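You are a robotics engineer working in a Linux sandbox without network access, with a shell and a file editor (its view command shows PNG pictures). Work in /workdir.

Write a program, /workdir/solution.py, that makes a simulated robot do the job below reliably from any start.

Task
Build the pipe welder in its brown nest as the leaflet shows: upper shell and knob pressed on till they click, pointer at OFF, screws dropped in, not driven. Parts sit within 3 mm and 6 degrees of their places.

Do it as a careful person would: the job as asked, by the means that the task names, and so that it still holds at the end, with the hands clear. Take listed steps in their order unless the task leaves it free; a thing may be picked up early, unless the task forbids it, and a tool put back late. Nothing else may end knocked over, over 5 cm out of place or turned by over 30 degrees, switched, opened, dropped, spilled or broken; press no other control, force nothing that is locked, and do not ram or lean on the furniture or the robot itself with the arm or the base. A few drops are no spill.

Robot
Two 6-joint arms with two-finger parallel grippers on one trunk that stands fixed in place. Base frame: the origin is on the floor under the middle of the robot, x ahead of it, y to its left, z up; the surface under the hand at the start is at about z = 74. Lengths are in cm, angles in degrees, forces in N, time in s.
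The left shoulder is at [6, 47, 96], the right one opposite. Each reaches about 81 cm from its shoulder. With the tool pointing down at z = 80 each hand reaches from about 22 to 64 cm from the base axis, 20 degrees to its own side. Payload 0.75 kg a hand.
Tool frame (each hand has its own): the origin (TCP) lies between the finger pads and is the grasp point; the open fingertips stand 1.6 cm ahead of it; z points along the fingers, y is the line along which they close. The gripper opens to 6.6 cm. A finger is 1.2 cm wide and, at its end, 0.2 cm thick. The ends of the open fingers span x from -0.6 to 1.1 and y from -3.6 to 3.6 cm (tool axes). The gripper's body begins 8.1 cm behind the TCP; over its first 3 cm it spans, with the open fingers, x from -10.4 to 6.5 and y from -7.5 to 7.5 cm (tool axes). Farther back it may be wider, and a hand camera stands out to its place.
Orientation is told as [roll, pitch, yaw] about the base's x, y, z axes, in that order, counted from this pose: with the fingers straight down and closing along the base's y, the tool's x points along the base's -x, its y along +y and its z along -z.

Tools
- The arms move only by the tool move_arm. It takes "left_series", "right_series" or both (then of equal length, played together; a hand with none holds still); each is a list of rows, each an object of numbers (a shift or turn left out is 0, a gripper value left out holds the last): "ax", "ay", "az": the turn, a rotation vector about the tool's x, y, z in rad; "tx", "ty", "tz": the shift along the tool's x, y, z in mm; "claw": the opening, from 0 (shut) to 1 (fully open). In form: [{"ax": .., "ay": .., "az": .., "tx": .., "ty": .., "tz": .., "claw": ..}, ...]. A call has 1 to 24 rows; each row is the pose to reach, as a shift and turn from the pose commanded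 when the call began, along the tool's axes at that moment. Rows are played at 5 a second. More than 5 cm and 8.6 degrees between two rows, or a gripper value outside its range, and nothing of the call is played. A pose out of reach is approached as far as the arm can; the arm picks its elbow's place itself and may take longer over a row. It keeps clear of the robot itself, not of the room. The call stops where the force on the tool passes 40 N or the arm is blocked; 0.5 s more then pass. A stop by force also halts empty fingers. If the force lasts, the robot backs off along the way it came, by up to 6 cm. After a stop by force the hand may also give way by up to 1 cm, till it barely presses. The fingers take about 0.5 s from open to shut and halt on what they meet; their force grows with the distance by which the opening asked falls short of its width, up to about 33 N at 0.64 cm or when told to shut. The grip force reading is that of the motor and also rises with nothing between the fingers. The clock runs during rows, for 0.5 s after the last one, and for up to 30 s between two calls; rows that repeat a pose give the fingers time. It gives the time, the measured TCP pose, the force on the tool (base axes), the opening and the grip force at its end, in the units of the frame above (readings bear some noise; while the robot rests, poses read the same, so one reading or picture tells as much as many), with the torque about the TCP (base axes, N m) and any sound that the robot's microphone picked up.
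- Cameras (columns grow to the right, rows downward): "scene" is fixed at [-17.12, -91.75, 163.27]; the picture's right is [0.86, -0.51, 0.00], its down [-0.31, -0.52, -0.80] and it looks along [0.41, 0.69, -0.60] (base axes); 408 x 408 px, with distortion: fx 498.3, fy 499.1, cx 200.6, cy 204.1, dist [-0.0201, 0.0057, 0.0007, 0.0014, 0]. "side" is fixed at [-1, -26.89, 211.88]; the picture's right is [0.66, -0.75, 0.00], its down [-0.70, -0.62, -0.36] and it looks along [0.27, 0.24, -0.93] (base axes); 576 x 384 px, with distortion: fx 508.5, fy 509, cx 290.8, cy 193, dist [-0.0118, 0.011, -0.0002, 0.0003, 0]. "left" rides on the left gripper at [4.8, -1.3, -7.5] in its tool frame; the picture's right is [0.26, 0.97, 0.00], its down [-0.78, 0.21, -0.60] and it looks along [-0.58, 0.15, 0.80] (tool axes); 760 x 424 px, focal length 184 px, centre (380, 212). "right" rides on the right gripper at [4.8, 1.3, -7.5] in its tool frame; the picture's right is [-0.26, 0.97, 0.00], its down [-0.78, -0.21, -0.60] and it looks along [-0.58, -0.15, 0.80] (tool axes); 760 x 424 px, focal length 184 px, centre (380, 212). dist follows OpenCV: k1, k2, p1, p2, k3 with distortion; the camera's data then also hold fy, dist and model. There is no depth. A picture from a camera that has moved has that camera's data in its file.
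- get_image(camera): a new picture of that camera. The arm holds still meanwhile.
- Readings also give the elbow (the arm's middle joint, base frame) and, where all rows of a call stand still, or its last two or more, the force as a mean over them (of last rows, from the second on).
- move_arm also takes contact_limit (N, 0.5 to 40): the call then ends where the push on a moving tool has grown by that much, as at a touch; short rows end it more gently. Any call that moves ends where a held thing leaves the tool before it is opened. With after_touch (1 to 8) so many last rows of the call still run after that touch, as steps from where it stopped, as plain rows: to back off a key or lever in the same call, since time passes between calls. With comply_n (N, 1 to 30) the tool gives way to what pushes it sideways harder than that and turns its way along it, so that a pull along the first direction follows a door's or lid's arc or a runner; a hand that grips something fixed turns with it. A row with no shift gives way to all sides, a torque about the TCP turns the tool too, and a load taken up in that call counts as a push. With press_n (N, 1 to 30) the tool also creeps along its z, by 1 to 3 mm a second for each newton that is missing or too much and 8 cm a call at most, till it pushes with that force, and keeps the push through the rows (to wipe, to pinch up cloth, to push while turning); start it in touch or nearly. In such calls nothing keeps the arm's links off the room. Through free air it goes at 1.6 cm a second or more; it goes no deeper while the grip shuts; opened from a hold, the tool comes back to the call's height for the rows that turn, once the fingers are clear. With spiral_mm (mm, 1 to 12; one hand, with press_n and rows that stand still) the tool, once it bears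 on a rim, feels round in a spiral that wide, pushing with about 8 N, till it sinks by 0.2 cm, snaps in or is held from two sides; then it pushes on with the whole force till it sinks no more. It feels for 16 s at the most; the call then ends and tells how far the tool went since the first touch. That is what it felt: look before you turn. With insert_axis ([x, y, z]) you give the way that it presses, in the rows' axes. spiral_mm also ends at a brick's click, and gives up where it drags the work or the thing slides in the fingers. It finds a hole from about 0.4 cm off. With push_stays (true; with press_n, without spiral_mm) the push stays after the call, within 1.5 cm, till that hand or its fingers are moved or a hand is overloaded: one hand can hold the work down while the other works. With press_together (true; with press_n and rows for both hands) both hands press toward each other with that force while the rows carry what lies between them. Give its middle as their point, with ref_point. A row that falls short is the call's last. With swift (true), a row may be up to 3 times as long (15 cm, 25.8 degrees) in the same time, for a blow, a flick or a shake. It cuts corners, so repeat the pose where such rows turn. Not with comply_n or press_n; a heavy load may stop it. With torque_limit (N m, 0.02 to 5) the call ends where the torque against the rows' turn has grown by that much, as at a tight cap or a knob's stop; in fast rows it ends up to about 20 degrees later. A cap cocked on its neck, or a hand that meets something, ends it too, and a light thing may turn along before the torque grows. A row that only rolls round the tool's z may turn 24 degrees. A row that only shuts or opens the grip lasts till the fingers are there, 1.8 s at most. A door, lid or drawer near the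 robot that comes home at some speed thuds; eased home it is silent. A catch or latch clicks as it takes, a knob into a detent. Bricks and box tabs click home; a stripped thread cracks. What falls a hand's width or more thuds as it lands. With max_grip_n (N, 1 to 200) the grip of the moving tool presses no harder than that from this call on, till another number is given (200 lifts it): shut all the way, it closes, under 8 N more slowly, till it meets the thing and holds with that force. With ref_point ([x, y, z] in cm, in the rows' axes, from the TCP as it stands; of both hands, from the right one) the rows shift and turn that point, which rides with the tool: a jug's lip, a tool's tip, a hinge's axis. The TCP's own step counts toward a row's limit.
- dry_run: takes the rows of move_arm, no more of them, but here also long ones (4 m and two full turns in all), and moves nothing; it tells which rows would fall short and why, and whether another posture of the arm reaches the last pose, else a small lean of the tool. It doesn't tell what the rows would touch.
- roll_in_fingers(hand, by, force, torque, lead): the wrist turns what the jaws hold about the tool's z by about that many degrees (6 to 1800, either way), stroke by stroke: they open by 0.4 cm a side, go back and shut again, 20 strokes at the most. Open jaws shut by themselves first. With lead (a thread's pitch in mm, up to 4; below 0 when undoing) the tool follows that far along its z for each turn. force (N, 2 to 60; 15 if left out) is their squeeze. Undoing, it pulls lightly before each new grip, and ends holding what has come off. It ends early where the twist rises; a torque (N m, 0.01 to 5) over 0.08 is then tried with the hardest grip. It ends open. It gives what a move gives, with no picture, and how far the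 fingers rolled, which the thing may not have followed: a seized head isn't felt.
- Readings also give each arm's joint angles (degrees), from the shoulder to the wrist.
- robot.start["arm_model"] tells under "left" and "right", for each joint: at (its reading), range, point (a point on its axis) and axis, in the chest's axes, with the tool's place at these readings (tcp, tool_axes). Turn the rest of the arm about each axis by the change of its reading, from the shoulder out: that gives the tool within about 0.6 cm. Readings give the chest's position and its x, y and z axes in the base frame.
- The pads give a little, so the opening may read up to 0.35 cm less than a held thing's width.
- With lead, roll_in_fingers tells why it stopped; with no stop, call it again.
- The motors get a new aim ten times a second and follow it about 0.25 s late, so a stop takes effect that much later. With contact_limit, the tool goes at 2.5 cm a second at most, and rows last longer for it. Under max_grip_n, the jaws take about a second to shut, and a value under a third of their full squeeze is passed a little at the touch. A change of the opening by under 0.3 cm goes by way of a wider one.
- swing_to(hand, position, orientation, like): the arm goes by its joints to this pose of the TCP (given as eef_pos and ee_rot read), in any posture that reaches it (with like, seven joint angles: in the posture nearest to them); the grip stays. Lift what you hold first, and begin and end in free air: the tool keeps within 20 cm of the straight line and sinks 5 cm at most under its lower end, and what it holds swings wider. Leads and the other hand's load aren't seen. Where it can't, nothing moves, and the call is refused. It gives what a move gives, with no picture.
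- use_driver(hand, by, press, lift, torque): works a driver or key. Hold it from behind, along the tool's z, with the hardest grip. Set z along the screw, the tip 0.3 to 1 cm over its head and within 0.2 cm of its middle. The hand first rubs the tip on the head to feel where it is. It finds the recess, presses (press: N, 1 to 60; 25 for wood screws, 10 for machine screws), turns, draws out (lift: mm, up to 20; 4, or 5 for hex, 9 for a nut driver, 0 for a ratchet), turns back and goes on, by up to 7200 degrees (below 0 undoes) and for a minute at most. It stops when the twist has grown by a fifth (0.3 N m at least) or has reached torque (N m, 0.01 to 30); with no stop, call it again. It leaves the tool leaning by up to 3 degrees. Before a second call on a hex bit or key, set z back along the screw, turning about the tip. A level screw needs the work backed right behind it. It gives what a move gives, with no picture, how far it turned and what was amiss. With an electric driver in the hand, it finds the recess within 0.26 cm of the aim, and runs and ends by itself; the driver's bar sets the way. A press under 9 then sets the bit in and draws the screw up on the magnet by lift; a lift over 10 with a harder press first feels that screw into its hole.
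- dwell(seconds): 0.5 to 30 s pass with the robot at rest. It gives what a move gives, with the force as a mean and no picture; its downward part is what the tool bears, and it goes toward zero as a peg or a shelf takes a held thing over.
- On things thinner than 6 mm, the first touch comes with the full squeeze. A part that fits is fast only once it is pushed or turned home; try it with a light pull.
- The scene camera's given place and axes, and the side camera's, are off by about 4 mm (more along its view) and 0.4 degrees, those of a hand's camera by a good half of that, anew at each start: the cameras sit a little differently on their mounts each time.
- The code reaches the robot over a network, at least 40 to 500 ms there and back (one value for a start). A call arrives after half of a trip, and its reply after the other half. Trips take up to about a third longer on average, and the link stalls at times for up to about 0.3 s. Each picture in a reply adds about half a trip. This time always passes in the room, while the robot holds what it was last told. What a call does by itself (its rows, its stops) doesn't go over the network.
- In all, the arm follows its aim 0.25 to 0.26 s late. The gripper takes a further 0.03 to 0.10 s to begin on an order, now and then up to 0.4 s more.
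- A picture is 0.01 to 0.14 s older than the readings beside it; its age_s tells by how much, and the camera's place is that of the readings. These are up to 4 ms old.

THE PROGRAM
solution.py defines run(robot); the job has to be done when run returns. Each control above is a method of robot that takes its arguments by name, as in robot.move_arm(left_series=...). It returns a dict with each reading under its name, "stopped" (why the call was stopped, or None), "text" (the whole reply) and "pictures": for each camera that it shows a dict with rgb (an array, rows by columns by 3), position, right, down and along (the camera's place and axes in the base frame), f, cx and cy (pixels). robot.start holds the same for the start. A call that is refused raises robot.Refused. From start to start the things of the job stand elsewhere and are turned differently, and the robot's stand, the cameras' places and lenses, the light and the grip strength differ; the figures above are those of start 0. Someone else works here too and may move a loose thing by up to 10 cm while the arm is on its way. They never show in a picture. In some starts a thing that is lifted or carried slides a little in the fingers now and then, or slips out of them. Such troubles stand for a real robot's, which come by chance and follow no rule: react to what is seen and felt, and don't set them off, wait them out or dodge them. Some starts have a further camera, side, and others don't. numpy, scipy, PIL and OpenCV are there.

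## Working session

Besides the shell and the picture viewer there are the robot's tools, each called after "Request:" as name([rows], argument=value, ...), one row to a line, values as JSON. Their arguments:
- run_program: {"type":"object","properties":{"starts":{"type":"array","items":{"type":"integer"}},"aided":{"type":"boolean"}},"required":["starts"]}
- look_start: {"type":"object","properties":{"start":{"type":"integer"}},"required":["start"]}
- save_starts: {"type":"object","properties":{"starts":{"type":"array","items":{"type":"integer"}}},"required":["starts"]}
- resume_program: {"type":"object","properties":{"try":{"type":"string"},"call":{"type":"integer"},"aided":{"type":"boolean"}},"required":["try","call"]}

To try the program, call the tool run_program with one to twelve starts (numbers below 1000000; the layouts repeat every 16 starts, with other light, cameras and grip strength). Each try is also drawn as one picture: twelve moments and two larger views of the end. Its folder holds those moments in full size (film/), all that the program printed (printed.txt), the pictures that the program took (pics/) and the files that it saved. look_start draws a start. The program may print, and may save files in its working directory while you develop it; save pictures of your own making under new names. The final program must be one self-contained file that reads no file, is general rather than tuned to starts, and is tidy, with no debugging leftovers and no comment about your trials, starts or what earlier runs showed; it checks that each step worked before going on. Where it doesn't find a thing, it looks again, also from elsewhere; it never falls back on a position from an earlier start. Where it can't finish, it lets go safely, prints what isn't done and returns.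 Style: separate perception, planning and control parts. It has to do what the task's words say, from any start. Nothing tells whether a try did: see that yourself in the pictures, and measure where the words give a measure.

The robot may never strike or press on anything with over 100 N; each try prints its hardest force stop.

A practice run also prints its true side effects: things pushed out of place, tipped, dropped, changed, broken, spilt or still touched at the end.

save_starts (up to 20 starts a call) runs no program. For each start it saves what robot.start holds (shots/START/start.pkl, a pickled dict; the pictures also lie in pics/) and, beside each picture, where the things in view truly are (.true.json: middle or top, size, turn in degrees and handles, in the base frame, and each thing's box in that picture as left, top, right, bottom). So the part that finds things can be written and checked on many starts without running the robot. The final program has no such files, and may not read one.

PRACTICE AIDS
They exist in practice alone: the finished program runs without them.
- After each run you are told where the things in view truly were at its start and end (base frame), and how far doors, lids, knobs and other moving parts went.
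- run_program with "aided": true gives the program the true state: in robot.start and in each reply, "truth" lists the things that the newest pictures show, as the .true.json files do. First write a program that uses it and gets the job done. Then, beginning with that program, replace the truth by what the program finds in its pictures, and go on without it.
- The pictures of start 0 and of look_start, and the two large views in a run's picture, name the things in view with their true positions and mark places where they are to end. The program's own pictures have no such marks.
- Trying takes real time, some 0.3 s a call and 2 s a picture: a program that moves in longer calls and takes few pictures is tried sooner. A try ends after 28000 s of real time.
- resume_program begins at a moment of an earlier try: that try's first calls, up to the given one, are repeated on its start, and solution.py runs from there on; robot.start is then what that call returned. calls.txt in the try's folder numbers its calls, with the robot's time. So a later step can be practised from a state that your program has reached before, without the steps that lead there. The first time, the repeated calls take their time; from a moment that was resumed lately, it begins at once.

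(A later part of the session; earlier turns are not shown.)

```bash
cd /workdir; cat src/h_plan.py; cat dev/lib.py
```

```text
# ======================================================================================
# Planning: grasps, and ways to bring a part to its seat
# ======================================================================================


def finger_points(gap):
    """Points on the fingers, in the tool's frame."""
    points = []
    for rise in np.r_[np.arange(0, 2.5, 0.2), np.arange(2.5, 7.1, 0.75)]:
        inner, outer = gap / 2 + 0.102 * rise, gap / 2 + 0.2 + 0.43 * min(rise, 5.6)
        xs = np.linspace(-0.13 - 0.365 * rise, 0.84 + (0.2 if rise < 5 else 0.3) * rise, 5 + int(rise))
        points += [(x, sign * y, TIP_Z - rise) for x in xs for y in (inner, outer) for sign in (-1, 1)]
    return np.array(points)


BODY_POINTS = np.array([(x, y, z) for z in (-8.1, -11.1, -15.0) for x, half in (
    (-10.4, 3.0), (-8.0, 3.0), (-5.5, 3.0), (-3.0, 7.5), (0.0, 7.5), (3.0, 7.5), (4.8, 3.5), (6.5, 3.5))
                        for y in np.linspace(-half, half, 7)])
BODY_GUARD = np.array([(9.1, 0, -9), (-6, 0, -9)] + [(x, side * y, -9) for side in (-1, 1)
                                                     for x, y in ((0, 10.7), (7, 7.5), (-4.5, 7.5))])
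STAND_EDGE = 15.2
BENCH_EDGE = -19.0
LEANS = (0, 8, -8, 16, -16, 24, -24, 32, -32, 40, -38, 46, -44, 52)
OPENING, LETTING_GO = 0.9, 0.36
DETOUR = 20.0


class Grasp:
    """A way to hold a part: hand is the tool's pose in the part's frame."""

    def __init__(self, cost, point, yaw, width, lean, back, spare):
        self.cost, self.point, self.width, self.lean, self.spare = cost, np.array(point, float), width, lean, spare
        self.hand = pose(point) @ turn("z", yaw - 90) @ DOWN @ turn("y", -lean) @ pose(-TIP - back * UP)

    def gap(self, twist=0.0):
        """The opening with which the fingers come down."""
        return min(self.width + OPENING + abs(twist) / 40, FULL_GAP)

    def twisted(self, place, twist):
        """The pose into which the closing fingers turn a part."""
        pivot = apply(place, self.point)
        return pose(pivot) @ turn("z", twist) @ pose(-pivot) @ place


def grasps_of(kind, upright=True):
    leans = LEANS if upright else LEANS + (90, -90, 70, -70, 110, -110, 136, -136, 128, -128, 142, -142)
    return [Grasp(3 * rank + 12 * back, point, yaw + flip, width, lean, back - kind.depth, rank >= len(kind.grips))
            for rank, (point, yaw, width) in enumerate(kind.grips + kind.spare) for flip in (0, 180) for lean in leans
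            for back in ((0,) if upright else (0, 0.2, 0.35))]


def tool_lean(tool):
    return 180 - lean_of(tool)


class Judge:
    """Rates poses of a hand among the things on the bench. Lower is better; None means impossible."""

    def __init__(self, relief):
        self.relief = relief
        self._fingers = {}

    def fingers_room(self, tool, gap, margin):
        gap = round(gap, 1)
        if gap not in self._fingers:
            self._fingers[gap] = finger_points(gap)
        return self.relief.room(apply(tool, self._fingers[gap]), margin)

    def reach(self, arm, tool, lift):
        chain = arm.chain
        if chain.stretch(tool) < -4:
            return None
        for height in (lift, 0):
            joints = arm.calibration.joints(shifted(tool, height * UP))
            read = chain.forward(joints)
            if not chain.reaches(read, 0.7) or apply(read, BODY_GUARD)[:, 0].min() < STAND_EDGE:
                return None
        return (4 * max(0.0, 2.5 - chain.stretch(read)) + 1.5 * max(0.0, joints[1] - 65)
                + 0.2 * max(0.0, abs(joints[5]) - 140) + 0.5 * max(0.0, 30 - joints[4]))

    def hand(self, arm, tool, gap, lift, sink=0.0):
        """sink: how much higher than planned the hand may let go."""
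        if tool[2, 2] > -0.56 or abs(tool[2, 1]) > 0.45:
            return None
        cost = self.reach(arm, tool, lift)
        if cost is None or self.relief.room(apply(tool, BODY_POINTS), 0.6) < 0.3:
            return None
        for margin, penalty in ((0.4, 0), (0.2, 4), (0.1, 10), (0.0, 25)):
            if self.fingers_room(tool, gap, margin) + sink > 0.02:
                return cost + penalty + 40 * abs(tool[2, 1])
        return None

    def best(self, arm, hand, places, gap, lift, lean_cost, sink=0.0):
        """The cost and the best of some poses of a part that look alike."""
        rated = []
        for place in places:
            tool = place @ hand
            cost = self.hand(arm, tool, gap, lift, sink)
            if cost is not None:
                spun = abs(arm.chain.solve(tool)[5])
                rated.append((cost + lean_cost * tool_lean(tool) + 0.01 * spun, place))
        return min(rated, key=lambda item: item[0]) if rated else (None, None)

    def vantage(self, arm, point, distance, slope, spun, gap):
        """A free pose from which the camera has a point in view; slope tells how obliquely."""
        bearing = arm.chain.bearing(point)
        options = itertools.product(range(-20, 57, 4), range(-90, 91, 15), (0, 3, 6), (0, 2, 4, 6))
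        for lean, swivel, farther, outward in sorted(options, key=lambda item: np.abs(item) @ (0.1, 0.05, 0.7, 0.7)):
            tool = turn("z", bearing) @ turn("y", -lean) @ turn("z", spun + swivel) @ DOWN
            aim = [4.8 - slope * (distance + farther), 0, distance + farther - 7.5]
            tool = shifted(tool, point + [outward, 0, 0] - apply(tool, aim))
            cost = self.reach(arm, tool, 0)
            if cost is not None and cost < 3 and self.relief.room(apply(tool, BODY_POINTS), 1.5) > 1.5 and \
                    self.fingers_room(tool, gap, 1.0) > 1:
                return tool
        return None

    def pressing(self, arms, point):
        """The arm and the pose with which shut fingertips best press on a point, or None."""
        rated = []
        for arm, lean in itertools.product(arms, LEANS[:9]):
            hand = Grasp(0, (0, 0, 0.5 * abs(np.sin(np.radians(lean)))), 0, 0, lean, 0, False).hand
            cost, place = self.best(arm, hand, [flat_pose(*point, yaw) for yaw in range(0, 360, 20)], 0, 3.0, 0.5, 0.2)
            if cost is not None:
                rated.append((cost, arm, place @ hand))
        return min(rated, key=lambda item: item[0])[1:] if rated else None


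class Move:
    """One pick and place: the arm, the grasp, and the part's pose before and after.

    twist: how far the closing fingers turn the part.
    """

    def __init__(self, cost, arm, grasp, start, twist, goal=None, to_seat=False):
        self.cost, self.arm, self.grasp, self.start, self.twist = cost, arm, grasp, start, twist
        self.goal, self.to_seat = goal, to_seat

    def ending(self, cost, goal, to_seat):
        return Move(self.cost + cost, self.arm, self.grasp, self.start, self.twist, goal, to_seat)


def cheapest(moves):
    return min((move for move in moves if move is not None), key=lambda move: move.cost, default=None)


class Planner:
    """Finds the next move for a part: straight to its seat, or to a free spot from which that is easier."""

    def __init__(self, scene, arms, name):
        self.scene, self.arms, self.name, self.kind = scene, arms, name, KINDS[name]
        self.judge = Judge(scene.relief(without=[name]))
        self.place = scene.places[name]
        self.grasps = grasps_of(self.kind, lean_of(self.place) < 45)
        seats = [scene.seat(name) @ twist for twist in self.kind.alike()]
        self.endings = []
        for arm, grasp in itertools.product(arms, self.grasps):
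            cost, goal = self.judge.best(arm, grasp.hand, seats, grasp.width + LETTING_GO, self.kind.entry + 1.5, 0.35,
                                         min(0.3, self.kind.entry / 2))
            if cost is not None and not grasp.spare:
                self.endings.append((cost, arm, grasp, goal))
        self.endings.sort(key=lambda item: item[0] + item[2].cost)

    def pick(self, arm, grasp, place, twists=(0,)):
        for twist in twists:
            starts = [place @ alike for alike in self.kind.alike()]
            turned = [grasp.twisted(start, twist) for start in starts] if twist else starts
            cost, best = self.judge.best(arm, grasp.hand, turned, grasp.gap(twist), 3.0, 0.2)
            if cost is not None:
                start = next(start for start, other in zip(starts, turned) if other is best)
                return Move(cost + grasp.cost + abs(twist), arm, grasp, start, twist)
        return None

    def picks(self, place, count, twists=(0,)):
        moves = [self.pick(arm, grasp, place, twists) for arm, grasp in itertools.product(self.arms, self.grasps)]
        return sorted(filter(None, moves), key=lambda move: move.cost)[:count]

    def put(self, picks, spots):
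        """The best move that sets the part down in one of some poses."""
        rated = [(pick, self.judge.best(pick.arm, pick.grasp.hand, spots, pick.grasp.gap(), 3.0, 0.2)) for pick in picks]
        return cheapest(pick.ending(cost + DETOUR, spot, False) for pick, (cost, spot) in rated if cost is not None)

    def direct(self, place):
        best = None
        for cost, arm, grasp, goal in self.endings:
            if best is not None and cost + grasp.cost >= best.cost:
                break
            pick = self.pick(arm, grasp, place)
            best = cheapest([best, pick and pick.ending(cost, goal, True)])
        return best

    def free_spots(self, side, near):
        """Poses of the part on one of its sides, on level ground with room round them, nearest to a point first."""
        kind, relief = self.kind, self.judge.relief
        side = shifted(side, -apply(side, kind.middle) * [1, 1, 0] - apply(side, kind.skin)[:, 2].min() * UP)
        body = np.unique(np.round(apply(side, kind.skin) * [2, 2, 0]) / 2, axis=0)
        base = body * (0.6 if kind.big else 2.0)
        grid = np.array(list(itertools.product(np.arange(-36, 39, 2.0), np.arange(-15, 12, 2.0), [0.0])))
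        grid[:, 2] = relief.height(apply(self.scene.station, grid), 0.0)[0]
        for x, y, level in grid[np.argsort(np.linalg.norm(apply(self.scene.station, grid) - near, axis=1))]:
            for yaw in range(0, 360, 30) if level < 1.1 else ():
                spot = flat_pose(x, y, level, yaw)
                points, spot = apply(spot, body), self.scene.station @ spot
                if points[:, 1].min() > BENCH_EDGE + 1 and points[:, 0].max() < 40 and \
                        relief.room(apply(spot, body), 0.8 if kind.big else 1.8) > -0.1 and \
                        relief.height(apply(spot, base), 0.0)[0].min() > level - 0.1:
                    yield spot @ side

    def detour(self, to_beat, twists=(0,)):
        """The best move to an upright pose from which the part can go to its seat."""
        picks = self.picks(self.place, None, twists)
        picks = [pick for pick in picks if abs(pick.grasp.lean) < 56][:14]
        if not picks or not self.endings:
            return None
        best, floor = None, DETOUR + picks[0].cost + self.endings[0][0]
        for count, spot in enumerate(self.free_spots(pose(), self.place[:3, 3]) if floor < to_beat else ()):
            way = 0.05 * length(spot[:3, 3] - self.place[:3, 3]) + 0.01 * count
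            if floor + way + 2 >= to_beat:
                break
            move = self.put(picks, [spot])
            onward = self.direct(spot) if move is not None and move.cost + way < to_beat else None
            if onward is not None and move.cost + onward.cost + way < to_beat:
                best, to_beat = move, move.cost + onward.cost + way
        return best

    def turn_round(self):
        """A move that lays a fallen part so that it can then be stood up."""
        picks = self.picks(self.place, 30)
        sides = [side for side, _ in self.kind.sides()[1:-1]]
        if lean_of(self.place) < 135:
            sides = [min(sides, key=lambda side: length(side[2, :3] - self.place[2, :3]))]
        if self.kind.turns == ROUND:
            sides = [side @ alike for side in sides for alike in self.kind.alike()[::2]]
        standing = [grasp for grasp in self.grasps if 36 < abs(grasp.lean) < 56]
        for side in sides if picks else ():
            handy = picks[0].arm.chain.shoulder * [1, 0.6, 0] + [32, 0, BENCH_Z]
            for spot in itertools.islice(self.free_spots(side, handy), 240):
                move = self.put(picks, [spot])
                if move is not None:
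                    onward = filter(None, (self.pick(move.arm, grasp, spot) for grasp in standing))
                    upright = [shifted(turn("z", yaw), apply(spot, self.kind.middle) * [1, 1, 0]
                                       + apply(spot, self.kind.skin)[:, 2].min() * UP) for yaw in range(0, 360, 30)]
                    if self.put(list(onward), upright):
                        return move
        return None

    def put_back(self, move, held):
        """A move that stands a held part on the bench, with the hand turned as it was meant to be if need be."""
        for hand in (inverse(held), move.grasp.hand):
            for spot in itertools.islice(self.free_spots(pose(), self.place[:3, 3]), 600):
                if self.judge.hand(move.arm, spot @ hand, move.grasp.gap(), 3.0) is not None:
                    return Move(0, move.arm, move.grasp, self.place, 0, spot @ hand @ held)
        return Move(0, move.arm, move.grasp, self.place, 0, move.start @ move.grasp.hand @ held)

    def next_move(self):
        if lean_of(self.place) > 45:
            return self.detour(np.inf) or self.turn_round()
        direct = self.direct(self.place)
        return self.detour(np.inf if direct is None else direct.cost) or direct or self.detour(np.inf, (14, -14, 28, -28))
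"""exec all src modules into one namespace"""
import os
os.environ.setdefault('OPENBLAS_NUM_THREADS','1')
import re,glob,pickle,sys,time,json
for _f in sorted(glob.glob('/workdir/src/*.py')): exec(compile(open(_f).read(),_f,'exec'),globals())
np.set_printoptions(precision=3,suppress=True,linewidth=200)
def tile(ims,w):
    ims=list(ims)
    while len(ims)%w: ims.append(ims[0]*0)
    return np.vstack([np.hstack(ims[i:i+w]) for i in range(0,len(ims),w)])
def label(im,t,y=16): return cv2.putText(np.ascontiguousarray(im),str(t),(4,y),0,.5,(255,0,255),1,cv2.LINE_AA)
def save(im,f='a'): cv2.imwrite(f'/workdir/v/{f}.png',np.ascontiguousarray(im[...,::-1]))
def Kmat(v): return np.array([[v.focal[0],0,v.centre[0]],[0,v.focal[1],v.centre[1]],[0,0,1]])
def ortho(v,frame,x0,x1,y0,y1,z,S,grid=True):
    """plane z of frame; image right = +x, up = +y"""
    o=apply(frame,[x0,y1,z]); H=Kmat(v)@v.camera[:3,:3].T@np.c_[frame[:3,0]/S,-frame[:3,1]/S,o-v.eye]
    im=cv2.warpPerspective(v.rgb,H,(int((x1-x0)*S),int((y1-y0)*S)),flags=cv2.INTER_CUBIC|cv2.WARP_INVERSE_MAP)
    return gridded(im,x0,x1,y0,y1,S) if grid else im
def gridded(im,x0,x1,y0,y1,S):
    im=np.ascontiguousarray(im)
    for x in range(int(np.ceil(x0)),int(x1)+1):
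        cv2.putText(im,str(x),(int((x-x0)*S)-5,12),0,.4,(255,0,255),1)
        for y in range(int(np.ceil(y0)),int(y1)+1): cv2.drawMarker(im,(int(round((x-x0)*S)),int(round((y1-y)*S))),(0,0,255),0,5)
    for y in range(int(np.ceil(y0)),int(y1)+1): cv2.putText(im,str(y),(0,int((y1-y)*S)+4),0,.4,(255,0,255),1)
    return im
def crop(v,c,half,n,pts=(),gamma=1.0):
    """virtual camera aimed at c; pts = list of (world points, colour)"""
    a=np.asarray(c)-v.eye; D=length(a); a=a/D; r=unit(-v.camera[:3,0]+a*(a@v.camera[:3,0])); d=np.cross(a,r); f=n/2*D/half
    K=np.array([[f,0,n/2],[0,f,n/2],[0,0,1]]); B=np.c_[r,d,a]
    im=cv2.warpPerspective(v.rgb,Kmat(v)@v.camera[:3,:3].T@B@np.linalg.inv(K),(n,n),flags=cv2.INTER_CUBIC|cv2.WARP_INVERSE_MAP)
    if gamma!=1: im=(255*(im/255.)**gamma).astype(np.uint8)
    for P,col in pts:
        if not len(P): continue
        u=(np.asarray(P)-v.eye)@B@K.T; u=u[:,:2]/u[:,2:]
        for x,y in u:
            if 0<=x<n and 0<=y<n: cv2.circle(im,(int(x*16),int(y*16)),12,col,-1,cv2.LINE_AA,4)
    return im
def edgepts(v,solid,place,others=None,spacing=1.5): return apply(place,Outline(v,solid,place,others,spacing).points)
def overlay(v,items,s=2):
    im=cv2.resize(v.rgb,None,fx=s,fy=s,interpolation=cv2.INTER_CUBIC)
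    for P,col in items:
        if len(P):
            for x,y in (v.project(P)+.5)*s-.5:
                if abs(x)<5000 and abs(y)<5000: cv2.circle(im,(int(x*16),int(y*16)),10,col,-1,cv2.LINE_AA,4)
    return im[::-1,::-1].copy()
def truth(s):
    T={}
    for f in glob.glob(f'/workdir/shots/{s%16}/pics/*.true.json'):
        for t in json.load(open(f))['things']: T[t['name']]=t
    return T
def goff(s): return np.array(truth(s)['mica shield']['centre'])-[58.4,-33,76]
def startof(s): return pickle.load(open(f'/workdir/shots/{s}/start.pkl','rb'))
def rot_rpy(rpy): return Rotation.from_euler('xyz',rpy,degrees=True).as_matrix()@np.diag([-1.,1,-1])
def tool_of(r,h): return pose(r[h+'_eef_pos'],rot_rpy(r[h+'_ee_rot']))
def data012(s): return pickle.load(open(f'/workdir/runs/012_start{s}/data.pkl','rb'))
def zoom(im,x0,x1,y0,y1,S,gamma=1.,step=10):
    """raw pixel crop with tick labels"""
    c=cv2.resize(im[y0:y1,x0:x1],None,fx=S,fy=S,interpolation=cv2.INTER_CUBIC)
    c=np.ascontiguousarray((255*(c/255.)**gamma).astype(np.uint8))
    for x in range(-(-x0//step)*step,x1,step):
        cv2.putText(c,str(x),(int((x-x0+.5)*S)-10,10),0,.35,(255,0,255),1)
        for y in range(-(-y0//step)*step,y1,step): cv2.circle(c,(int((x-x0+.5)*S),int((y-y0+.5)*S)),1,(255,0,255),-1)
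    for y in range(-(-y0//step)*step,y1,step): cv2.putText(c,str(y),(0,int((y-y0+.5)*S)+4),0,.35,(255,0,255),1)
    return c
def mask_fingers(v,cam,gap,grow=3):
    t=View({'rgb':v.rgb,'f':v.focal[0],'cx':380,'cy':212,'right':[1,0,0],'down':[0,1,0],'along':[0,0,1],'position':[0,0,0]},cam)
    m=np.zeros(v.rgb.shape[:2],np.uint8)
    for q in t.project(fingers(gap).faces): cv2.fillConvexPoly(m,np.rint(q*8).astype(np.int32),1,8,3)
    m[362:]=1; v.hidden=cv2.dilate(m,np.ones((2*grow+1,2*grow+1),np.uint8))
def handeye(shots,h):
    """shots = [(pic,reading)] -> nominal, corrected camera-in-tool"""
    from fitter import Group,bundle
    cam=[inverse(tool_of(r,h))@View(p).camera for p,r in shots]
    c=pose(np.median([k[:3,3] for k in cam],0),nearest_rotation(sum(k[:3,:3] for k in cam))); items=[]
    for p,r in shots:
        gap=round(r[h+'_finger_gap'],2)
        if gap<.5: continue
        v=View(p,shifted(c,-c[:3,3])); v.hidden[335:]=1; items.append((v,gap))
    g=Group(pose(),belief([.2,.2,.45],.15,c),items)
    bundle(lambda P,a:fingers(a).at(*-c[:3,3]),{},[],[g],(25,18,12,8,4,2),6.,rim=True,verbose=False)
    return c,inverse(g.place@pose(-c[:3,3]))@shifted(c,-c[:3,3])
def station_pose(s): return flat_pose(*(goff(s)+[44.2,2,74]),-90)
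def views(s,name=None):
    T,res=pickle.load(open(f'/tmp/views{s}.pkl','rb')); return [v for n,h,v in res if name is None or n.startswith(name)]
def showfit(v,fit,s=1):
    p=apply(fit.place,fit.outline.points); return label(overlay(v,[(p[fit.weights<.4],(255,0,0)),(p[fit.weights>=.4],(0,0,255))],s),'%.2f %d'%(fit.support,fit.count))
def best_views(V,c,n,maxd=30,elev=(0,90)):
    L=[]
    for v in V:
        d=np.asarray(c)-v.eye; e=np.degrees(np.arcsin(-unit(d)[2]))
        if v.local(c)[2]>2 and v.usable(v.project(c)+np.array([[0,0],[12,0],[-12,0],[0,12],[0,-12]])).all() and length(d)<maxd and elev[0]<=e<=elev[1]: L.append((length(d)*unit(v.local(c))[2],v))
    L.sort(key=lambda x:x[0]); return [v for _,v in L[:n]]
def scan_truth(s):
    T=pickle.load(open(f'/tmp/views{s}.pkl','rb'))[0]; return T if isinstance(T,dict) else {t['name']:t for t in T}
def part_pose(s,name):
    t=truth(s)[name]; return flat_pose(t['centre'][0],t['centre'][1],t['foot_top_z'][0],t['yaw'])
def median_ortho(V,F,x0,x1,y0,y1,z,S,minel=40):
    acc=0;W=0
    xs,ys=np.meshgrid(x0+np.arange(int((x1-x0)*S))/S,y1-np.arange(int((y1-y0)*S))/S); P=apply(F,np.stack([xs,ys,0*xs+z],-1))
    for v in V:
        px=v.project(P); d=P-v.eye; D=np.linalg.norm(d,axis=-1); el=-d[...,2]/D
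        w=(v.usable(px)&(v.local(P)[...,2]>1))*(el**2/D*10)**8
        im=cv2.remap(v.rgb,px.astype(np.float32),None,cv2.INTER_CUBIC).astype(float); acc=acc+im*w[...,None]; W=W+w
    return gridded((acc/np.maximum(W,1e-30)[...,None]).clip(0,255).astype(np.uint8),x0,x1,y0,y1,S)
def true_place(t,name):
    """pose from a truth entry (tilt direction unknown -> flat)"""
    k=KINDS[name]; p=flat_pose(*t['centre'],t['yaw'])
    return p@pose([0,0,-t['size'][2]/2])
def true_scene(s):
    sc=Scene(station_pose(s)); T=truth(s)
    for n in KINDS:
        if n in T and KINDS[n].home is None: sc.places[n]=true_place(T[n],n)
    if 'leaflet' in T: t=T['leaflet']; sc.leaflet=flat_pose(*t['centre'][:2],74,t['yaw'])@pose([0,-9.65,0])
    return sc
class FakeRobot:
    def __init__(s,k): s.start=startof(k)
LOG={'f':None,'n':0,'robot':None,'pics':True}
def _fmt(a):
    if isinstance(a,np.ndarray):
        if a.shape==(6,): return '[%s|%s]'%(' '.join('%.1f'%(10*x) for x in a[:3]),' '.join('%.1f'%np.degrees(x) for x in a[3:]))
        return '['+' '.join('%.2f'%x for x in a.ravel())+']'
    return '%.2f'%a if isinstance(a,float) else str(a)
def state(L): return "(%.1f %.1f %.1f F%.0f)" % (*(10 * about_z(np.pi / 2) @ (-L.miss() - L.kind.entry * UP)), L.arm.force[2])
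def note(*a,view=None,fit=None,dump=None):
    if dump is not None:
        v,L,sc=dump; d=dict(v.__dict__,_smooth=None); os.makedirs('dumps',exist_ok=True); LOG['d']=LOG.get('d',0)+1; a+=('d%d'%LOG['d'],)
        d['hidden']=d['bare']=None
        pickle.dump((d,L.name,L.held,L.arm.gap,L.arm.side,dict(sc.places),sc.seat(L.name),getattr(LOG['robot'],'all',None)),open('dumps/%03d.pkl'%LOG['d'],'wb'))
    if LOG['f'] is None: LOG['f']=open('log.txt','w')
    tag=''
    if fit is not None and fit.count and LOG['pics']:
        LOG['n']+=1; tag='#%d'%LOG['n']; os.makedirs('fits',exist_ok=True); cv2.imwrite('fits/%03d.jpg'%LOG['n'],label(fitpics(fit)[-1],tag+' '+' '.join(map(_fmt,a[:3])))[...,::-1])
    print('%d c%d'%(LOG.get('clock',0),LOG.get('calls',0)),*map(_fmt,a),tag,file=LOG['f'],flush=True)
class Spy:
    """robot wrapper that keeps the clock and the truth"""
    def __init__(s,r): s.r=r; s.start=r.start; s.Refused=r.Refused; s.truth={}; s.all=[]
    def __getattr__(s,k):
        f=getattr(s.r,k)
        def g(*a,**kw):
            o=f(*a,**kw); LOG['calls']=LOG.get('calls',0)+1; LOG['clock']=o.get('clock',LOG.get('clock',0))
            if o.get('truth'):
                t=o['truth']; s.all=t['things'] if isinstance(t,dict) else t; s.truth={x['name']:x for x in s.all}
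            if o.get('stopped'): note('STOPPED',o['stopped'])
            for l in o.get('text','').split('\n'):
                if 'sound' in l or 'hear' in l or 'microph' in l: note('SOUND',l,[k for k in o if not k.startswith(('left','right'))])
            return o
        return g
def said(arm): return ' / '.join(l for l in arm.reply['text'].split('\n') if not l.startswith(('left_','right_','clock','chest','left joints','right joints')))
def dev_robot(robot):
    s=int(re.findall(r'start(\d+)',os.getcwd())[-1]); R=LOG['robot']=Spy(robot); dev_fill(R,s); return s,R
def dev_truth(R,sc,n,s):
    M=sc.station@inverse(station_pose(s)); seat=inverse(M)@sc.seat(n)
    t=R.truth.get(n) or (min((x for x in R.all if x['name']=='shell screw'),key=lambda x:length(x['centre']-apply(seat,KINDS[n].middle)),default=None) if n[:5]=='screw' else None)
    if t: note('TRUTH',n,apply(inverse(seat),t['centre'])-KINDS[n].middle,'yaw',round(wrap(t['yaw']-yaw_of(seat),360/KINDS[n].turns)),'tilt',t['tilt'])
def dev_fill(R,s):
    """a resumed run's start lacks pictures and arm model"""
    R.start=st=dict(R.start); st['pictures']=dict(st.get('pictures') or {})
    for h in ('left','right'):
        if h not in st['pictures']: st['pictures'][h]=R.get_image(camera=h)['pictures'][h]
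    for k in ('arm_model','chest position'):
        if k not in st: st[k]=startof(s%16)[k]

def fitpics(fit,n=360,dots=True):
    o=[];k=0
    for v,ol in fit.outlines:
        if len(ol)<6: continue
        p=apply(fit.place,ol.points); w=fit.weights[k:k+len(ol)]; k+=len(ol); c=(p.min(0)+p.max(0))/2
        o.append(crop(v,c,max(2.2,length(p.max(0)-p.min(0))*.6),n,[(p[w<.4],(255,0,0)),(p[w>=.4],(0,255,255))] if dots else [],.8))
    return o
def loadviews(f):
    o=[]
    for d in pickle.load(open(f,'rb')): v=View.__new__(View); v.__dict__=d; o.append(v)
    return o
def survey_of(s):
    """views, estimated station, map from true base frame to the program's"""
    st=pickle.load(open('/tmp/st%d.pkl'%s,'rb')); return loadviews('/tmp/sv%d.pkl'%s),st,st@inverse(station_pose(s))
```

```bash
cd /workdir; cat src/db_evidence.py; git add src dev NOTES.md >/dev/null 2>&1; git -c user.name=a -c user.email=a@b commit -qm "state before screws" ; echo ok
```

```text
def mismatch(rgb, colour, dimmest, brightest, palest, tolerance):
    """How badly pixels fit a colour, from 0 to 1, when that may show dimmer, brighter or paler."""
    colour = np.asarray(colour, np.float32)
    level, own_level = rgb.mean(-1), colour.mean(-1) + 1e-3
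    tint, own_tint = rgb - level[..., None], colour - own_level[..., None]
    strength = np.einsum("...k,...k->...", own_tint, own_tint) + 1e-3
    light = np.clip(level / own_level, dimmest, brightest)
    share = np.clip(np.einsum("...k,...k->...", tint, own_tint) / strength, palest * light, 1.15 * light)
    tint = tint - share[..., None] * own_tint
    spread = 4 + tolerance * (0.1 * level + light * np.sqrt(strength))
    misses = np.einsum("...k,...k->...", tint, tint) / spread ** 2 + ((level - light * own_level) / (4 + 0.04 * level)) ** 2
    return np.minimum(misses / 9, 1)


class Evidence:
    """A view with its light evened out, and how little each of its pixels looks like the bare ground."""

    def __init__(self, view, ground):
        self.view = view
        expected, walls = ground.picture(view)
        known, self.valid = expected.any(2), view.hidden == 0
        expected = np.where(known[..., None], cv2.GaussianBlur(expected, (0, 0), 0.7), np.float32(BENCH))
        rgb = cv2.GaussianBlur(view.rgb.astype(np.float32), (0, 0), 0.6)
        sample = (known & self.valid)[::4, ::4]
        if sample.any():
            rgb /= np.median((rgb / (expected + 1))[::4, ::4][sample], axis=0) + 0.01
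        ratio = rgb[::4, ::4].mean(2) / (expected[::4, ::4].mean(2) + 1)
        weight = sample * (1 - mismatch(rgb[::4, ::4], expected[::4, ::4], 0.5, 1.4, 0.6, 0.1)) + np.float32(0.02)
        light = cv2.GaussianBlur(weight * np.where(weight > 0.1, ratio, 1), (0, 0), 5) / cv2.GaussianBlur(weight, (0, 0), 5)
        rgb /= cv2.resize(light, rgb.shape[1::-1])[..., None]
        dimmest = 0.8 - 0.55 * cv2.dilate(walls.astype(np.uint8), np.ones((7, 7), np.uint8)).astype(np.float32)
        surprise = np.min([mismatch(rgb, np.roll(expected, shift, (0, 1)), dimmest, 1.05, 0.72, 0.1)
                           for shift in ((0, 0), (1, 1), (1, -1), (-1, 1), (-1, -1))], 0)
        self.rgb, self.surprise = rgb.astype(np.float16), np.where(known, surprise, 0.6).astype(np.float16)

    def hide(self, solid, margin):
        self.valid &= self.view.mask(solid, margin) == 0

    def gain(self, where, colour):
        """How much better than the ground a part's colour explains some pixels, from -1 to 1."""
        rgb = self.rgb[where].astype(np.float32)
        misses = mismatch(rgb, colour, 0.6, 1.25 + 30 / np.mean(colour), 0.45, 0.17)
        return (self.surprise[where] - PART_HANDICAP - (1 - PART_HANDICAP) * misses) * self.valid[where]

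    def worth(self, points):
        """The pixels of some points, and how well the view shows them."""
        view = self.view
        pixels, sight = view.project(points), view.eye - points
        columns, rows = np.moveaxis(np.clip(np.rint(pixels), 0, view.size - 1).astype(int), -1, 0)
        distance = np.linalg.norm(sight, axis=-1)
        shown = view.usable(pixels) & self.valid[rows, columns] & (view.local(points)[..., 2] > 2)
        return (rows, columns), shown * (sight[..., 2].clip(0) / distance * 20 / distance) ** 2


PART_HANDICAP = 0.12


class Patch:
    """The piece of a view round a point, against which poses of parts are scored by their colours."""

    def __init__(self, evidence, point, radius):
        self.evidence, self.view = evidence, evidence.view
        depth = self.view.local(point)[2]
        self.pixel_area = depth ** 3 / length(point - self.view.eye) / self.view.focal.prod()
        corners = self.view.project(point + radius * np.array(list(itertools.product((-1, 1), (-1, 1), (-0.4, 0.6)))))
        self.low, self.high = (np.clip(edge, 0, self.view.size).astype(int) for edge in (corners.min(0), corners.max(0)))
        self._gains = {}

    def gains(self, colour):
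        if colour not in self._gains:
            window = np.s_[self.low[1]:self.high[1], self.low[0]:self.high[0]]
            self._gains[colour] = np.pad(self.evidence.gain(window, colour), 1)
        return self._gains[colour]

    def scores(self, solid, shifts, others=None, samples=500):
        """For each shift of a solid, the area that it explains better than the ground; and its area in view."""
        view = self.view
        corners = view.project(solid.corners())
        low, high = np.maximum(corners.min(0), self.low), np.minimum(corners.max(0), self.high)
        if (high <= low).any():
            return np.zeros(len(shifts)), 0.0
        stride = max(0.7, np.sqrt((high - low).prod() / samples))
        pixels = np.stack(np.meshgrid(*[np.arange(a + stride / 2, b, stride) for a, b in zip(low, high)]), -1).reshape(-1, 2)
        faces, _ = cast(solid if others is None else solid + others, view.eye, view.rays(pixels))
        own = (faces >= 0) & (faces < len(solid.faces))
        pixels, faces = pixels[own], faces[own]
        centre = solid.corners().mean(0)
        moves = view.project(centre + shifts) - view.project(centre) - self.low + 1
        colours = solid.colours[faces] * np.where(solid.normals[faces, 2:] > 0.5, 1.0, 0.6)
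        totals = np.zeros(len(shifts))
        for colour in set(map(tuple, colours)):
            gains = self.gains(colour)
            cells = np.clip(np.rint(pixels[(colours == colour).all(1), None] + moves), 0, np.array(gains.shape[::-1]) - 1)
            totals += gains[cells[..., 1].astype(int), cells[..., 0].astype(int)].sum(0)
        area = stride ** 2 * self.pixel_area
        return totals * area, view.usable(pixels).sum() * area


def grid_of_shifts(reach, step):
    steps = np.arange(-round(reach / step), round(reach / step) + 1) * step
    return np.array([(x, y, 0) for x in steps for y in steps])


class Finding:
    """A pose of a part. quality is the share of its area that its colours explain; score weighs in its edges."""

    def __init__(self, name, fit, explained, area, likelihood):
        self.name, self.fit, self.place, self.area = name, fit, fit.place, area
        self.quality = explained / max(area, 0.1)
        self.score = likelihood * (max(explained, 0) + 0.15 * area) * fit.support
        self.plausible = self.score > max(0.13 * area, 0.15 * KINDS[name].footprint)


class Spot:
    """A point on the bench where something lies, with the views that show it best."""

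    def __init__(self, point, evidences, ground, backdrop, radius, count=3):
        self.point, self.ground, self.backdrop = point, ground, backdrop
        ring = point + np.r_[[(0, 0, 0)], np.c_[circle(0, 0, 0.45 * radius, 6), np.ones(6)]]
        worths = [(evidence.worth(ring)[1], evidence) for evidence in evidences]
        worths = sorted([(worth.mean() * (worth > 0).mean() ** 2, evidence) for worth, evidence in worths],
                        key=lambda item: -item[0])
        self.patches = [Patch(evidence, point, 1.6 * radius) for worth, evidence in worths[:count]
                        if worth > 0.12 * worths[0][0]]

    def best_shift(self, kind, place, shifts, samples=500):
        totals, areas = zip(*[patch.scores(kind.shape.moved(place), shifts, None, samples) for patch in self.patches])
        totals = np.mean(totals, 0)
        return float(totals.max()), shifted(place, shifts[totals.argmax()]), float(np.mean(areas))

    def rest(self, kind, rotation, point, bias=(0, 0, 0)):
        return settle(kind, shifted(rotation, point - apply(rotation, kind.middle)), self.ground, np.asarray(bias))

    def identify(self, name):
        """The pose of a part that explains the spot best."""
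        kind = KINDS[name]
        wide, fine = (grid_of_shifts(4.0, 0.5), grid_of_shifts(0.6, 0.2)) if kind.big else (
            grid_of_shifts(1.2, 0.2), grid_of_shifts(0.3, 0.1))
        rough = []
        for number, (side, turns) in enumerate(kind.sides()):
            for yaw in np.arange(0, 360 / turns, 12 if kind.big else 20):
                rotation = turn("z", yaw) @ side
                flat = shifted(rotation, self.point - apply(rotation, kind.middle))
                flat = shifted(flat, (self.point[2] - SPOT_HEIGHT - apply(flat, kind.skin)[:, 2].min()) * UP)
                score, place, _ = self.best_shift(kind, flat, wide, 300)
                rough.append((score * likelihood_of(side), number, rotation, apply(place, kind.middle)))
        rough.sort(key=lambda item: -item[0])
        kept = [item for rank, item in enumerate(rough) if item[0] > 0.6 * rough[0][0] and
                sum(other[1] == item[1] for other in rough[:rank]) < (2 if item[1] else 6)][:12] or rough[:1]
        findings = []
        for _, number, rotation, point in kept:
            starts = []
            for bias in np.r_[[(0, 0, 0)], np.c_[circle(0, 0, 0.25 * kind.radius, 4), np.zeros(4)]]:
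                place = self.rest(kind, rotation, point, bias)
                if all(angle_between(place, other) > 4 for other in starts):
                    starts.append(place)
            place = max((self.best_shift(kind, start, fine) for start in starts), key=lambda item: item[0])[1]
            findings.append(self.refine(name, place, angle_between(place, rotation) > 1.5, likelihood_of(rotation)))
        return max(findings, key=lambda finding: finding.score)

    def refine(self, name, place, tipped, likelihood=1.0):
        kind = KINDS[name]
        loose = (4 if kind.big else 8) if tipped else 0.7
        prior = carried(belief([0.4, 0.4, 0.15 if tipped else 0.04], [loose, loose, 10]),
                        place[:3, 3] - apply(place, kind.middle))
        fit = Fit([patch.view for patch in self.patches], kind.shape, place, prior, self.backdrop,
                  (10, 6, 3, 2) if kind.big else (4, 3, 2), 5.0 if kind.big else 2.5)
        score, _, area = self.best_shift(kind, fit.place, np.zeros((1, 3)), 1500)
        return Finding(name, fit, score, area, likelihood)


SPOT_HEIGHT = 0.6


def likelihood_of(side):
    """Parts mostly stand upright, and seldom on their heads."""
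    return float(np.interp(lean_of(side), (0, 90, 180), (1.0, 0.88, 0.7)))


class Stock:
    """Finds the loose parts in some views."""

    CELL = 0.25

    def __init__(self, scene, views, names):
        fixed = [(BENCH_TOP + STATION).moved(scene.station)] + scene.solids(without=names)
        self.scene, self.ground = scene, Relief(scene.station, fixed)
        self.backdrop = join([BENCH_TOP.moved(scene.station), PLATES.moved(scene.station)])
        self.evidences = [Evidence(view, self.ground) for view in views]
        self.hide((LEAFLET + block(-21.5, 21.5, 4, 20, 0, 0.3, WHITE)).moved(scene.leaflet), 5)
        x, y = np.meshgrid(np.arange(-58, 48, self.CELL), np.arange(-21, 38, self.CELL))
        self.points = apply(scene.station, np.stack([x, y, 0 * x], -1))
        below = self.ground.height(self.points.reshape(-1, 3), 0.0)[0].reshape(x.shape)
        self.points[..., 2] += cv2.morphologyEx(below, cv2.MORPH_OPEN, np.ones((11, 11), np.uint8)) + SPOT_HEIGHT

    def hide(self, solid, margin=3):
        for evidence in self.evidences:
            evidence.hide(solid, margin)

    def chart(self, colours):
        """For each point of the bench, how clearly the views show one of some colours there."""
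        total, weight = np.zeros(self.points.shape[:2]), 0.05
        for evidence in self.evidences:
            (rows, columns), worth = evidence.worth(self.points)
            odd = (evidence.surprise[rows, columns] > 0.15) & (worth > 0)
            where = rows[odd], columns[odd]
            total[odd] += worth[odd] * np.max([evidence.gain(where, shade * np.array(colour)).clip(0)
                                               for colour in colours for shade in (1.0, 0.6)], 0)
            weight = weight + worth
        return total / weight

    def peaks(self, name, count, near=None, reach=0.0):
        """The points at which a part's colours show best."""
        kind = KINDS[name]
        chart = cv2.GaussianBlur(self.chart(kind.colours), (0, 0), 0.28 * kind.radius / self.CELL)
        if near is not None:
            chart[np.linalg.norm(self.points - near, axis=2) > reach] = 0
        found = []
        while len(found) < count and chart.max() > (0.02 if not found else max(0.02, 0.12 * found[0][0])):
            point = self.points[np.unravel_index(chart.argmax(), chart.shape)]
            found.append((chart.max(), point))
            chart[np.linalg.norm(self.points - point, axis=2) < 1.1 * kind.radius] = 0
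        return found

    def spot(self, point, radius):
        return Spot(point, self.evidences, self.ground, self.backdrop, radius)

    def assign(self, names, near=None, reach=0.0):
        """The findings that share out the spots among some parts so as to explain the most."""
        points, findings = [], {}
        for row, name in enumerate(names):
            radius = KINDS[name].radius
            for _, point in self.peaks(name, 2 if KINDS[name].big else 4, near, reach):
                finding = self.spot(point, radius).identify(name)
                middle = apply(finding.place, KINDS[name].middle)
                column = next((k for k, other in enumerate(points) if length((other - middle)[:2]) < 0.8 * radius), len(points))
                points[column:column + 1] = points[column:column + 1] or [middle]
                if finding.plausible and finding.score > getattr(findings.get((row, column)), "score", 0):
                    findings[row, column] = finding
        scores = np.zeros((len(names), len(points)))
        for cell, finding in findings.items():
            scores[cell] = finding.score
        return {names[row]: findings[row, column] for row, column in zip(*linear_sum_assignment(-scores))
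                if (row, column) in findings}

    def take(self, names, near=None, reach=0.0):
        """Finds some parts, the big ones first."""
        found = self.assign([name for name in names if KINDS[name].big], near, reach)
        for finding in found.values():
            self.hide(KINDS[finding.name].shape.moved(finding.place))
        return {**found, **self.assign([name for name in names if not KINDS[name].big], near, reach)}
okbash: git: command not found
```

```bash
cd /workdir; for s in 0 4 5 7 12 15; do echo == $s; grep -E "VARIANT|grip|TRUTH|MISHAP|STOPPED|PLAN|IN | in | down" runs/023_start$s/log.txt | cut -c1-130; echo tries $(grep -c TRY runs/023_start$s/log.txt); done
```

```text
== 0
29 c15 VARIANT 0 
29 c15 NOPLAN 
29 c15 VARIANT 1 
29 c15 NOPLAN 
29 c15 VARIANT 2 
29 c15 PLAN screw 3 52 
45 c22 grip screw 3 [-0.06 0.11 -0.03] 0.46 7.80 
60 c31 TRY screw 3 IN (-0.1 -0.2 1.7 F3) land (-0.2 -0.1 -1.7 F3) (-0.1 0.1 -3.2 F3) 
60 c32 in (-0.3 0.1 -3.0 F3) 0.36 [0.01 0.03 1.65] 
65 c35 down (-0.6 0.3 -13.0 F3) 
68 c39 TRUTH screw 3 [-0.09 0.10 -0.02] yaw 0 tilt 0 
68 c39 VARIANT 3 
68 c39 PLAN screw 4 32 
85 c46 grip screw 4 [0.05 -0.01 0.19] 0.46 8.20 
144 c85 TRY screw 4 IN (-0.0 0.4 3.1 F3) land (0.7 -0.2 -3.2 F2) 
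144 c86 in (0.7 -0.2 -3.2 F2) 0.41 [-0.02 -0.07 1.63] 
147 c88 down (0.1 1.8 -7.4 F11) 
153 c92 TRY screw 4 IN (0.7 -0.0 2.2 F2) land (0.7 0.1 -2.7 F2) 
153 c93 in (0.7 0.2 -2.7 F2) 0.38 [0.02 -0.07 1.68] 
158 c97 down (0.1 1.0 -15.0 F3) 
162 c101 TRUTH screw 4 [-0.12 -1.31 -0.20] yaw -5 tilt 39 
162 c101 VARIANT 4 
162 c101 PLAN screw 5 24 
177 c108 grip screw 5 [0.02 -0.04 0.12] 0.49 5.20 
208 c128 TRY screw 5 IN (-0.6 -0.6 1.3 F3) land (-1.0 -0.6 -1.6 F2) (-1.0 -0.1 -2.6 F3) 
208 c129 in (-1.1 -0.1 -2.5 F3) 0.73 [-0.01 0.11 1.70] 
212 c132 down (-0.8 0.4 -12.6 F2) 
216 c136 TRUTH screw 5 [0.07 -0.04 0.02] yaw 0 tilt 0 
tries 12
== 4
27 c15 VARIANT 4 
27 c15 PLAN screw 1 46 
43 c22 grip screw 1 [-0.04 0.05 0.03] 0.47 8.20 
135 c88 MISHAP the screw 1 doesn't go in 
138 c90 TRUTH screw 1 [0.03 -0.31 5.90] yaw 1 tilt 9 
142 c92 VARIANT 0 
142 c92 PLAN screw 2 40 
153 c97 grip screw 2 [-0.04 -0.02 -0.04] 0.46 10.80 
168 c106 TRY screw 2 IN (0.5 0.3 1.8 F3) land (0.3 -0.2 -1.4 F4) (-0.4 -0.3 -2.8 F3) 
168 c107 in (-0.4 -0.3 -2.8 F3) 0.32 [-0.03 0.04 1.67] 
172 c110 down (0.2 -1.3 -14.0 F3) 
176 c114 TRUTH screw 2 [0.01 -0.15 -0.01] yaw 0 tilt 0 
176 c114 VARIANT 1 
176 c114 PLAN screw 3 32 
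189 c121 grip screw 3 [-0.09 0.01 -0.11] 0.40 27.90 
238 c154 TRY screw 3 IN (0.6 0.8 2.4 F2) land (-0.4 1.3 -1.0 F2) (-0.2 0.9 -3.5 F3) 
238 c155 in (-0.2 0.9 -3.5 F3) 0.56 [0.09 0.02 1.60] 
240 c156 down (-0.3 2.0 -4.7 F9) 
246 c161 TRY screw 3 IN (0.1 0.5 2.6 F2) land (-0.4 0.4 -1.8 F1) (-0.2 0.5 -3.0 F3) 
246 c162 in (-0.2 0.5 -3.0 F3) 0.51 [0.05 0.02 1.65] 
249 c165 down (-0.7 -0.5 -13.2 F3) 
253 c169 TRUTH screw 3 [-0.07 -0.88 -0.09] yaw -3 tilt 34 
253 c169 VARIANT 2 
253 c169 PLAN screw 4 52 
267 c176 grip screw 4 [-0.10 -0.12 0.01] 0.44 10.80 
292 c191 TRY screw 4 IN (-0.0 0.3 1.9 F2) land (-1.3 0.6 -2.9 F2) 
292 c192 in (-1.3 0.6 -2.9 F2) 0.57 [0.06 0.13 1.66] 
295 c195 down (-1.2 0.3 -12.3 F3) 
299 c199 TRUTH screw 4 [-0.08 -0.05 0.00] yaw 1 tilt 0 
299 c199 VARIANT 3 
299 c199 PLAN screw 5 16 
316 c207 grip screw 5 [-0.01 -0.13 0.10] 0.49 15.00 
337 c221 TRY screw 5 IN (0.3 0.1 2.0 F2) land (-0.1 0.7 -0.1 F3) (-0.9 3.0 -2.3 F5) 
337 c222 in (-0.9 2.9 -2.3 F5) 0.44 [0.29 0.09 1.72] 
339 c223 down (-2.2 2.2 -4.1 F11) 
349 c231 TRY screw 5 IN (0.5 -1.3 0.8 F2) land (0.2 -0.6 0.9 F3) (0.1 -0.2 -1.7 F3) (0.1 -0.5 -2.8 F2) 
349 c232 in (0.1 -0.5 -2.8 F2) 0.56 [-0.05 -0.01 1.67] 
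351 c233 down (-0.7 1.0 -4.8 F8) 
360 c240 TRY screw 5 IN (-0.7 -2.5 0.8 F2) land (-0.5 -3.0 -1.2 F2) (-0.5 -2.6 -3.0 F2) 
360 c241 in (-0.5 -2.6 -3.0 F2) 0.34 [-0.26 0.05 1.65] 
362 c242 down (-2.9 -1.2 -5.8 F10) 
371 c249 TRY screw 5 IN (-0.6 -0.2 2.2 F1) land (-0.9 0.2 -1.8 F2) (-0.5 0.2 -3.8 F3) 
371 c250 in (-0.5 0.2 -3.8 F3) 0.41 [0.02 0.05 1.57] 
376 c253 STOPPED stopped in row 3 (right hand): the held thing left the tool; the commanded pose is now the measured one 
376 c253 MISHAP stopped in row 3 (right hand): the held thing left the tool; the commanded pose is now the measured one 
378 c255 TRUTH screw 5 [0.37 0.18 5.19] yaw -7 tilt 39 
tries 24
== 5
30 c15 VARIANT 0 
30 c15 PLAN screw 1 -44 
52 c23 grip screw 1 [0.10 0.08 0.12] 0.49 14.90 
141 c79 MISHAP the screw 1 doesn't go in 
144 c81 TRUTH screw 1 [0.39 -0.86 5.47] yaw -5 tilt 5 
149 c83 VARIANT 1 
149 c83 PLAN screw 2 32 
164 c90 grip screw 2 [0.04 -0.01 -0.09] 0.39 32.90 
179 c98 TRY screw 2 IN (0.4 -0.3 1.5 F3) land (-0.1 -0.3 -2.8 F3) 
179 c99 in (-0.1 -0.1 -2.9 F3) 0.28 [-0.01 0.01 1.66] 
184 c102 down (-1.2 -0.1 -13.5 F3) 
189 c106 TRUTH screw 2 [0.02 -0.08 -0.03] yaw -1 tilt 0 
189 c106 VARIANT 2 
189 c106 PLAN screw 3 52 
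204 c113 grip screw 3 [-0.09 -0.01 -0.04] 0.43 10.30 
206 c114 STOPPED stopped in row 7 (right hand): the force on the tool passed its limit at 40 N (the readings are from after the st
206 c114 MISHAP stopped in row 7 (right hand): the force on the tool passed its limit at 40 N (the readings are from after the sto
209 c116 TRUTH screw 3 [-17.41 27.79 0.45] yaw 5 tilt 0 
216 c119 VARIANT 3 
216 c119 PLAN screw 4 24 
231 c126 grip screw 4 [0.21 -0.00 0.30] 0.45 12.00 
265 c145 TRY screw 4 IN (1.0 -0.6 1.5 F2) land (0.7 -1.0 -1.1 F4) (0.5 -1.0 -3.5 F2) 
265 c146 in (0.5 -1.0 -3.5 F2) 0.72 [-0.10 -0.05 1.60] 
266 c147 down (0.1 0.4 -4.6 F9) 
274 c152 TRY screw 4 IN (0.5 -0.1 2.3 F2) land (-0.8 -0.2 -2.1 F3) (-1.0 -0.3 -3.1 F3) 
274 c153 in (-1.0 -0.3 -3.1 F3) 0.56 [-0.03 0.10 1.64] 
275 c154 down (-0.8 0.3 -5.1 F8) 
285 c160 TRY screw 4 IN (1.3 -0.7 2.7 F3) land (0.2 -0.4 -2.5 F4) 
285 c161 in (0.2 -0.4 -2.5 F4) 0.46 [-0.04 -0.02 1.70] 
287 c162 down (0.5 -0.0 -4.9 F8) 
297 c168 TRY screw 4 IN (0.6 -0.1 2.5 F2) land (-1.1 -0.1 -1.8 F2) (-1.6 -0.7 -3.7 F3) 
297 c169 in (-1.6 -0.7 -3.7 F3) 0.56 [-0.07 0.16 1.58] 
301 c172 down (-2.3 -1.0 -13.3 F3) 
305 c176 TRUTH screw 4 [-0.24 -0.68 -0.15] yaw -2 tilt 26 
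305 c176 VARIANT 4 
305 c176 PLAN screw 5 16 
321 c183 grip screw 5 [-0.10 -0.10 0.02] 0.51 8.50 
336 c190 TRY screw 5 IN (-0.1 -0.4 2.2 F2) land (-0.2 -0.7 -2.9 F3) 
336 c191 in (-0.1 -0.7 -2.8 F3) 0.37 [-0.07 0.01 1.67] 
339 c193 down (-1.0 -0.5 -12.1 F3) 
343 c197 TRUTH screw 5 [0.11 -0.11 0.02] yaw 2 tilt 0 
tries 18
== 7
29 c15 VARIANT 2 
29 c15 NOPLAN 
29 c15 VARIANT 3 
29 c15 PLAN screw 2 46 
41 c20 grip screw 2 [-0.01 0.01 0.02] 0.47 11.20 
43 c21 STOPPED stopped in row 7 (right hand): the held thing left the tool; the commanded pose is now the measured one 
43 c21 MISHAP stopped in row 7 (right hand): the held thing left the tool; the commanded pose is now the measured one 
45 c23 TRUTH screw 2 [-22.42 26.04 0.51] yaw -5 tilt 0 
52 c26 VARIANT 4 
52 c26 PLAN screw 3 40 
65 c32 grip screw 3 [0.04 -0.07 0.05] 0.40 30.10 
68 c34 MISHAP the fingers missed the screw 3 
70 c36 TRUTH screw 3 [-17.84 30.78 0.51] yaw -5 tilt 0 
76 c38 VARIANT 0 
76 c38 PLAN screw 4 32 
90 c45 grip screw 4 [-0.02 0.03 -0.03] 0.40 32.80 
137 c75 TRY screw 4 IN (-0.2 -0.5 1.8 F3) land (-0.6 -0.7 -2.6 F2) 
137 c76 in (-0.6 -0.7 -2.6 F2) 0.14 [-0.07 0.06 1.69] 
140 c78 down (-2.2 0.5 -7.6 F9) 
149 c84 TRY screw 4 IN (1.9 -0.4 1.5 F3) land (0.4 -0.2 -2.6 F2) 
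149 c85 in (0.4 -0.2 -2.6 F2) 0.34 [-0.02 -0.04 1.69] 
154 c89 down (-0.2 -1.0 -14.7 F2) 
159 c93 TRUTH screw 4 [0.02 -0.77 -0.10] yaw -2 tilt 27 
159 c93 VARIANT 1 
159 c93 PLAN screw 5 24 
173 c100 grip screw 5 [0.05 0.05 0.15] 0.45 32.40 
197 c115 TRY screw 5 IN (-0.1 2.3 5.1 F2) land (-0.7 2.1 -3.2 F2) 
197 c116 in (-0.7 2.1 -3.2 F2) 0.65 [0.21 0.07 1.63] 
201 c119 down (-0.8 -0.3 -13.6 F2) 
206 c123 TRUTH screw 5 [-0.02 -0.17 0.00] yaw -3 tilt 3 
tries 8
== 12
26 c15 VARIANT 2 
26 c15 NOPLAN 
26 c15 VARIANT 3 
26 c15 PLAN screw 2 24 
40 c21 grip screw 2 [0.01 0.04 0.10] 0.46 9.00 
54 c30 TRY screw 2 IN (0.5 0.8 2.1 F3) land (0.5 0.7 -1.6 F2) (0.5 0.6 -3.2 F3) 
54 c31 in (0.5 0.7 -3.2 F3) 0.38 [0.07 -0.05 1.63] 
57 c34 down (-0.6 1.5 -12.6 F3) 
60 c38 TRUTH screw 2 [-0.12 0.04 0.01] yaw 1 tilt 0 
60 c38 VARIANT 4 
60 c38 PLAN screw 3 16 
73 c45 grip screw 3 [-0.01 -0.04 -0.10] 0.53 7.90 
87 c53 TRY screw 3 IN (-0.2 -0.5 2.4 F2) land (-0.1 -1.1 -2.4 F3) 
87 c54 in (-0.1 -1.1 -2.4 F3) 0.19 [-0.11 0.01 1.71] 
90 c57 STOPPED stopped in row 1 (right hand): the held thing left the tool; the commanded pose is now the measured one 
90 c57 MISHAP stopped in row 1 (right hand): the held thing left the tool; the commanded pose is now the measured one 
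92 c59 TRUTH screw 3 [1.01 5.03 0.03] yaw 1 tilt 0 
98 c62 VARIANT 0 
98 c62 PLAN screw 4 16 
111 c69 grip screw 4 [0.12 0.08 0.13] 0.50 11.50 
122 c76 TRY screw 4 IN (0.3 0.5 2.3 F3) land (0.4 -0.5 -2.2 F2) 
122 c77 in (0.5 -0.5 -2.2 F2) 0.22 [-0.05 -0.05 1.73] 
128 c82 TRY screw 4 IN (0.1 0.2 2.4 F2) land (-0.3 0.0 -1.7 F3) (-0.3 -0.2 -3.1 F2) 
128 c83 in (-0.3 -0.2 -3.1 F2) 0.50 [-0.02 0.03 1.64] 
132 c86 down (-0.6 -0.6 -13.4 F3) 
136 c90 TRUTH screw 4 [-0.09 -0.14 0.00] yaw 1 tilt 0 
136 c90 VARIANT 1 
136 c90 PLAN screw 5 8 
149 c97 grip screw 5 [-0.05 0.17 0.05] 0.46 33.10 
171 c111 TRY screw 5 IN (-0.0 -0.6 3.0 F3) land (-0.3 -1.0 -2.5 F3) 
171 c112 in (-0.3 -1.0 -2.5 F3) 0.14 [-0.10 0.03 1.70] 
174 c115 down (-0.4 -1.1 -13.2 F2) 
178 c119 TRUTH screw 5 [-0.01 -0.11 0.05] yaw -1 tilt 0 
tries 6
== 15
29 c15 VARIANT 0 
29 c15 NOPLAN 
29 c15 VARIANT 1 
29 c15 PLAN screw 2 52 
41 c20 grip screw 2 [0.03 0.05 -0.02] 0.41 21.60 
43 c22 MISHAP the screw 2 slipped out 
44 c23 STOPPED stopped in row 1 (right hand): the held thing left the tool; the commanded pose is now the measured one 
tries 0
```

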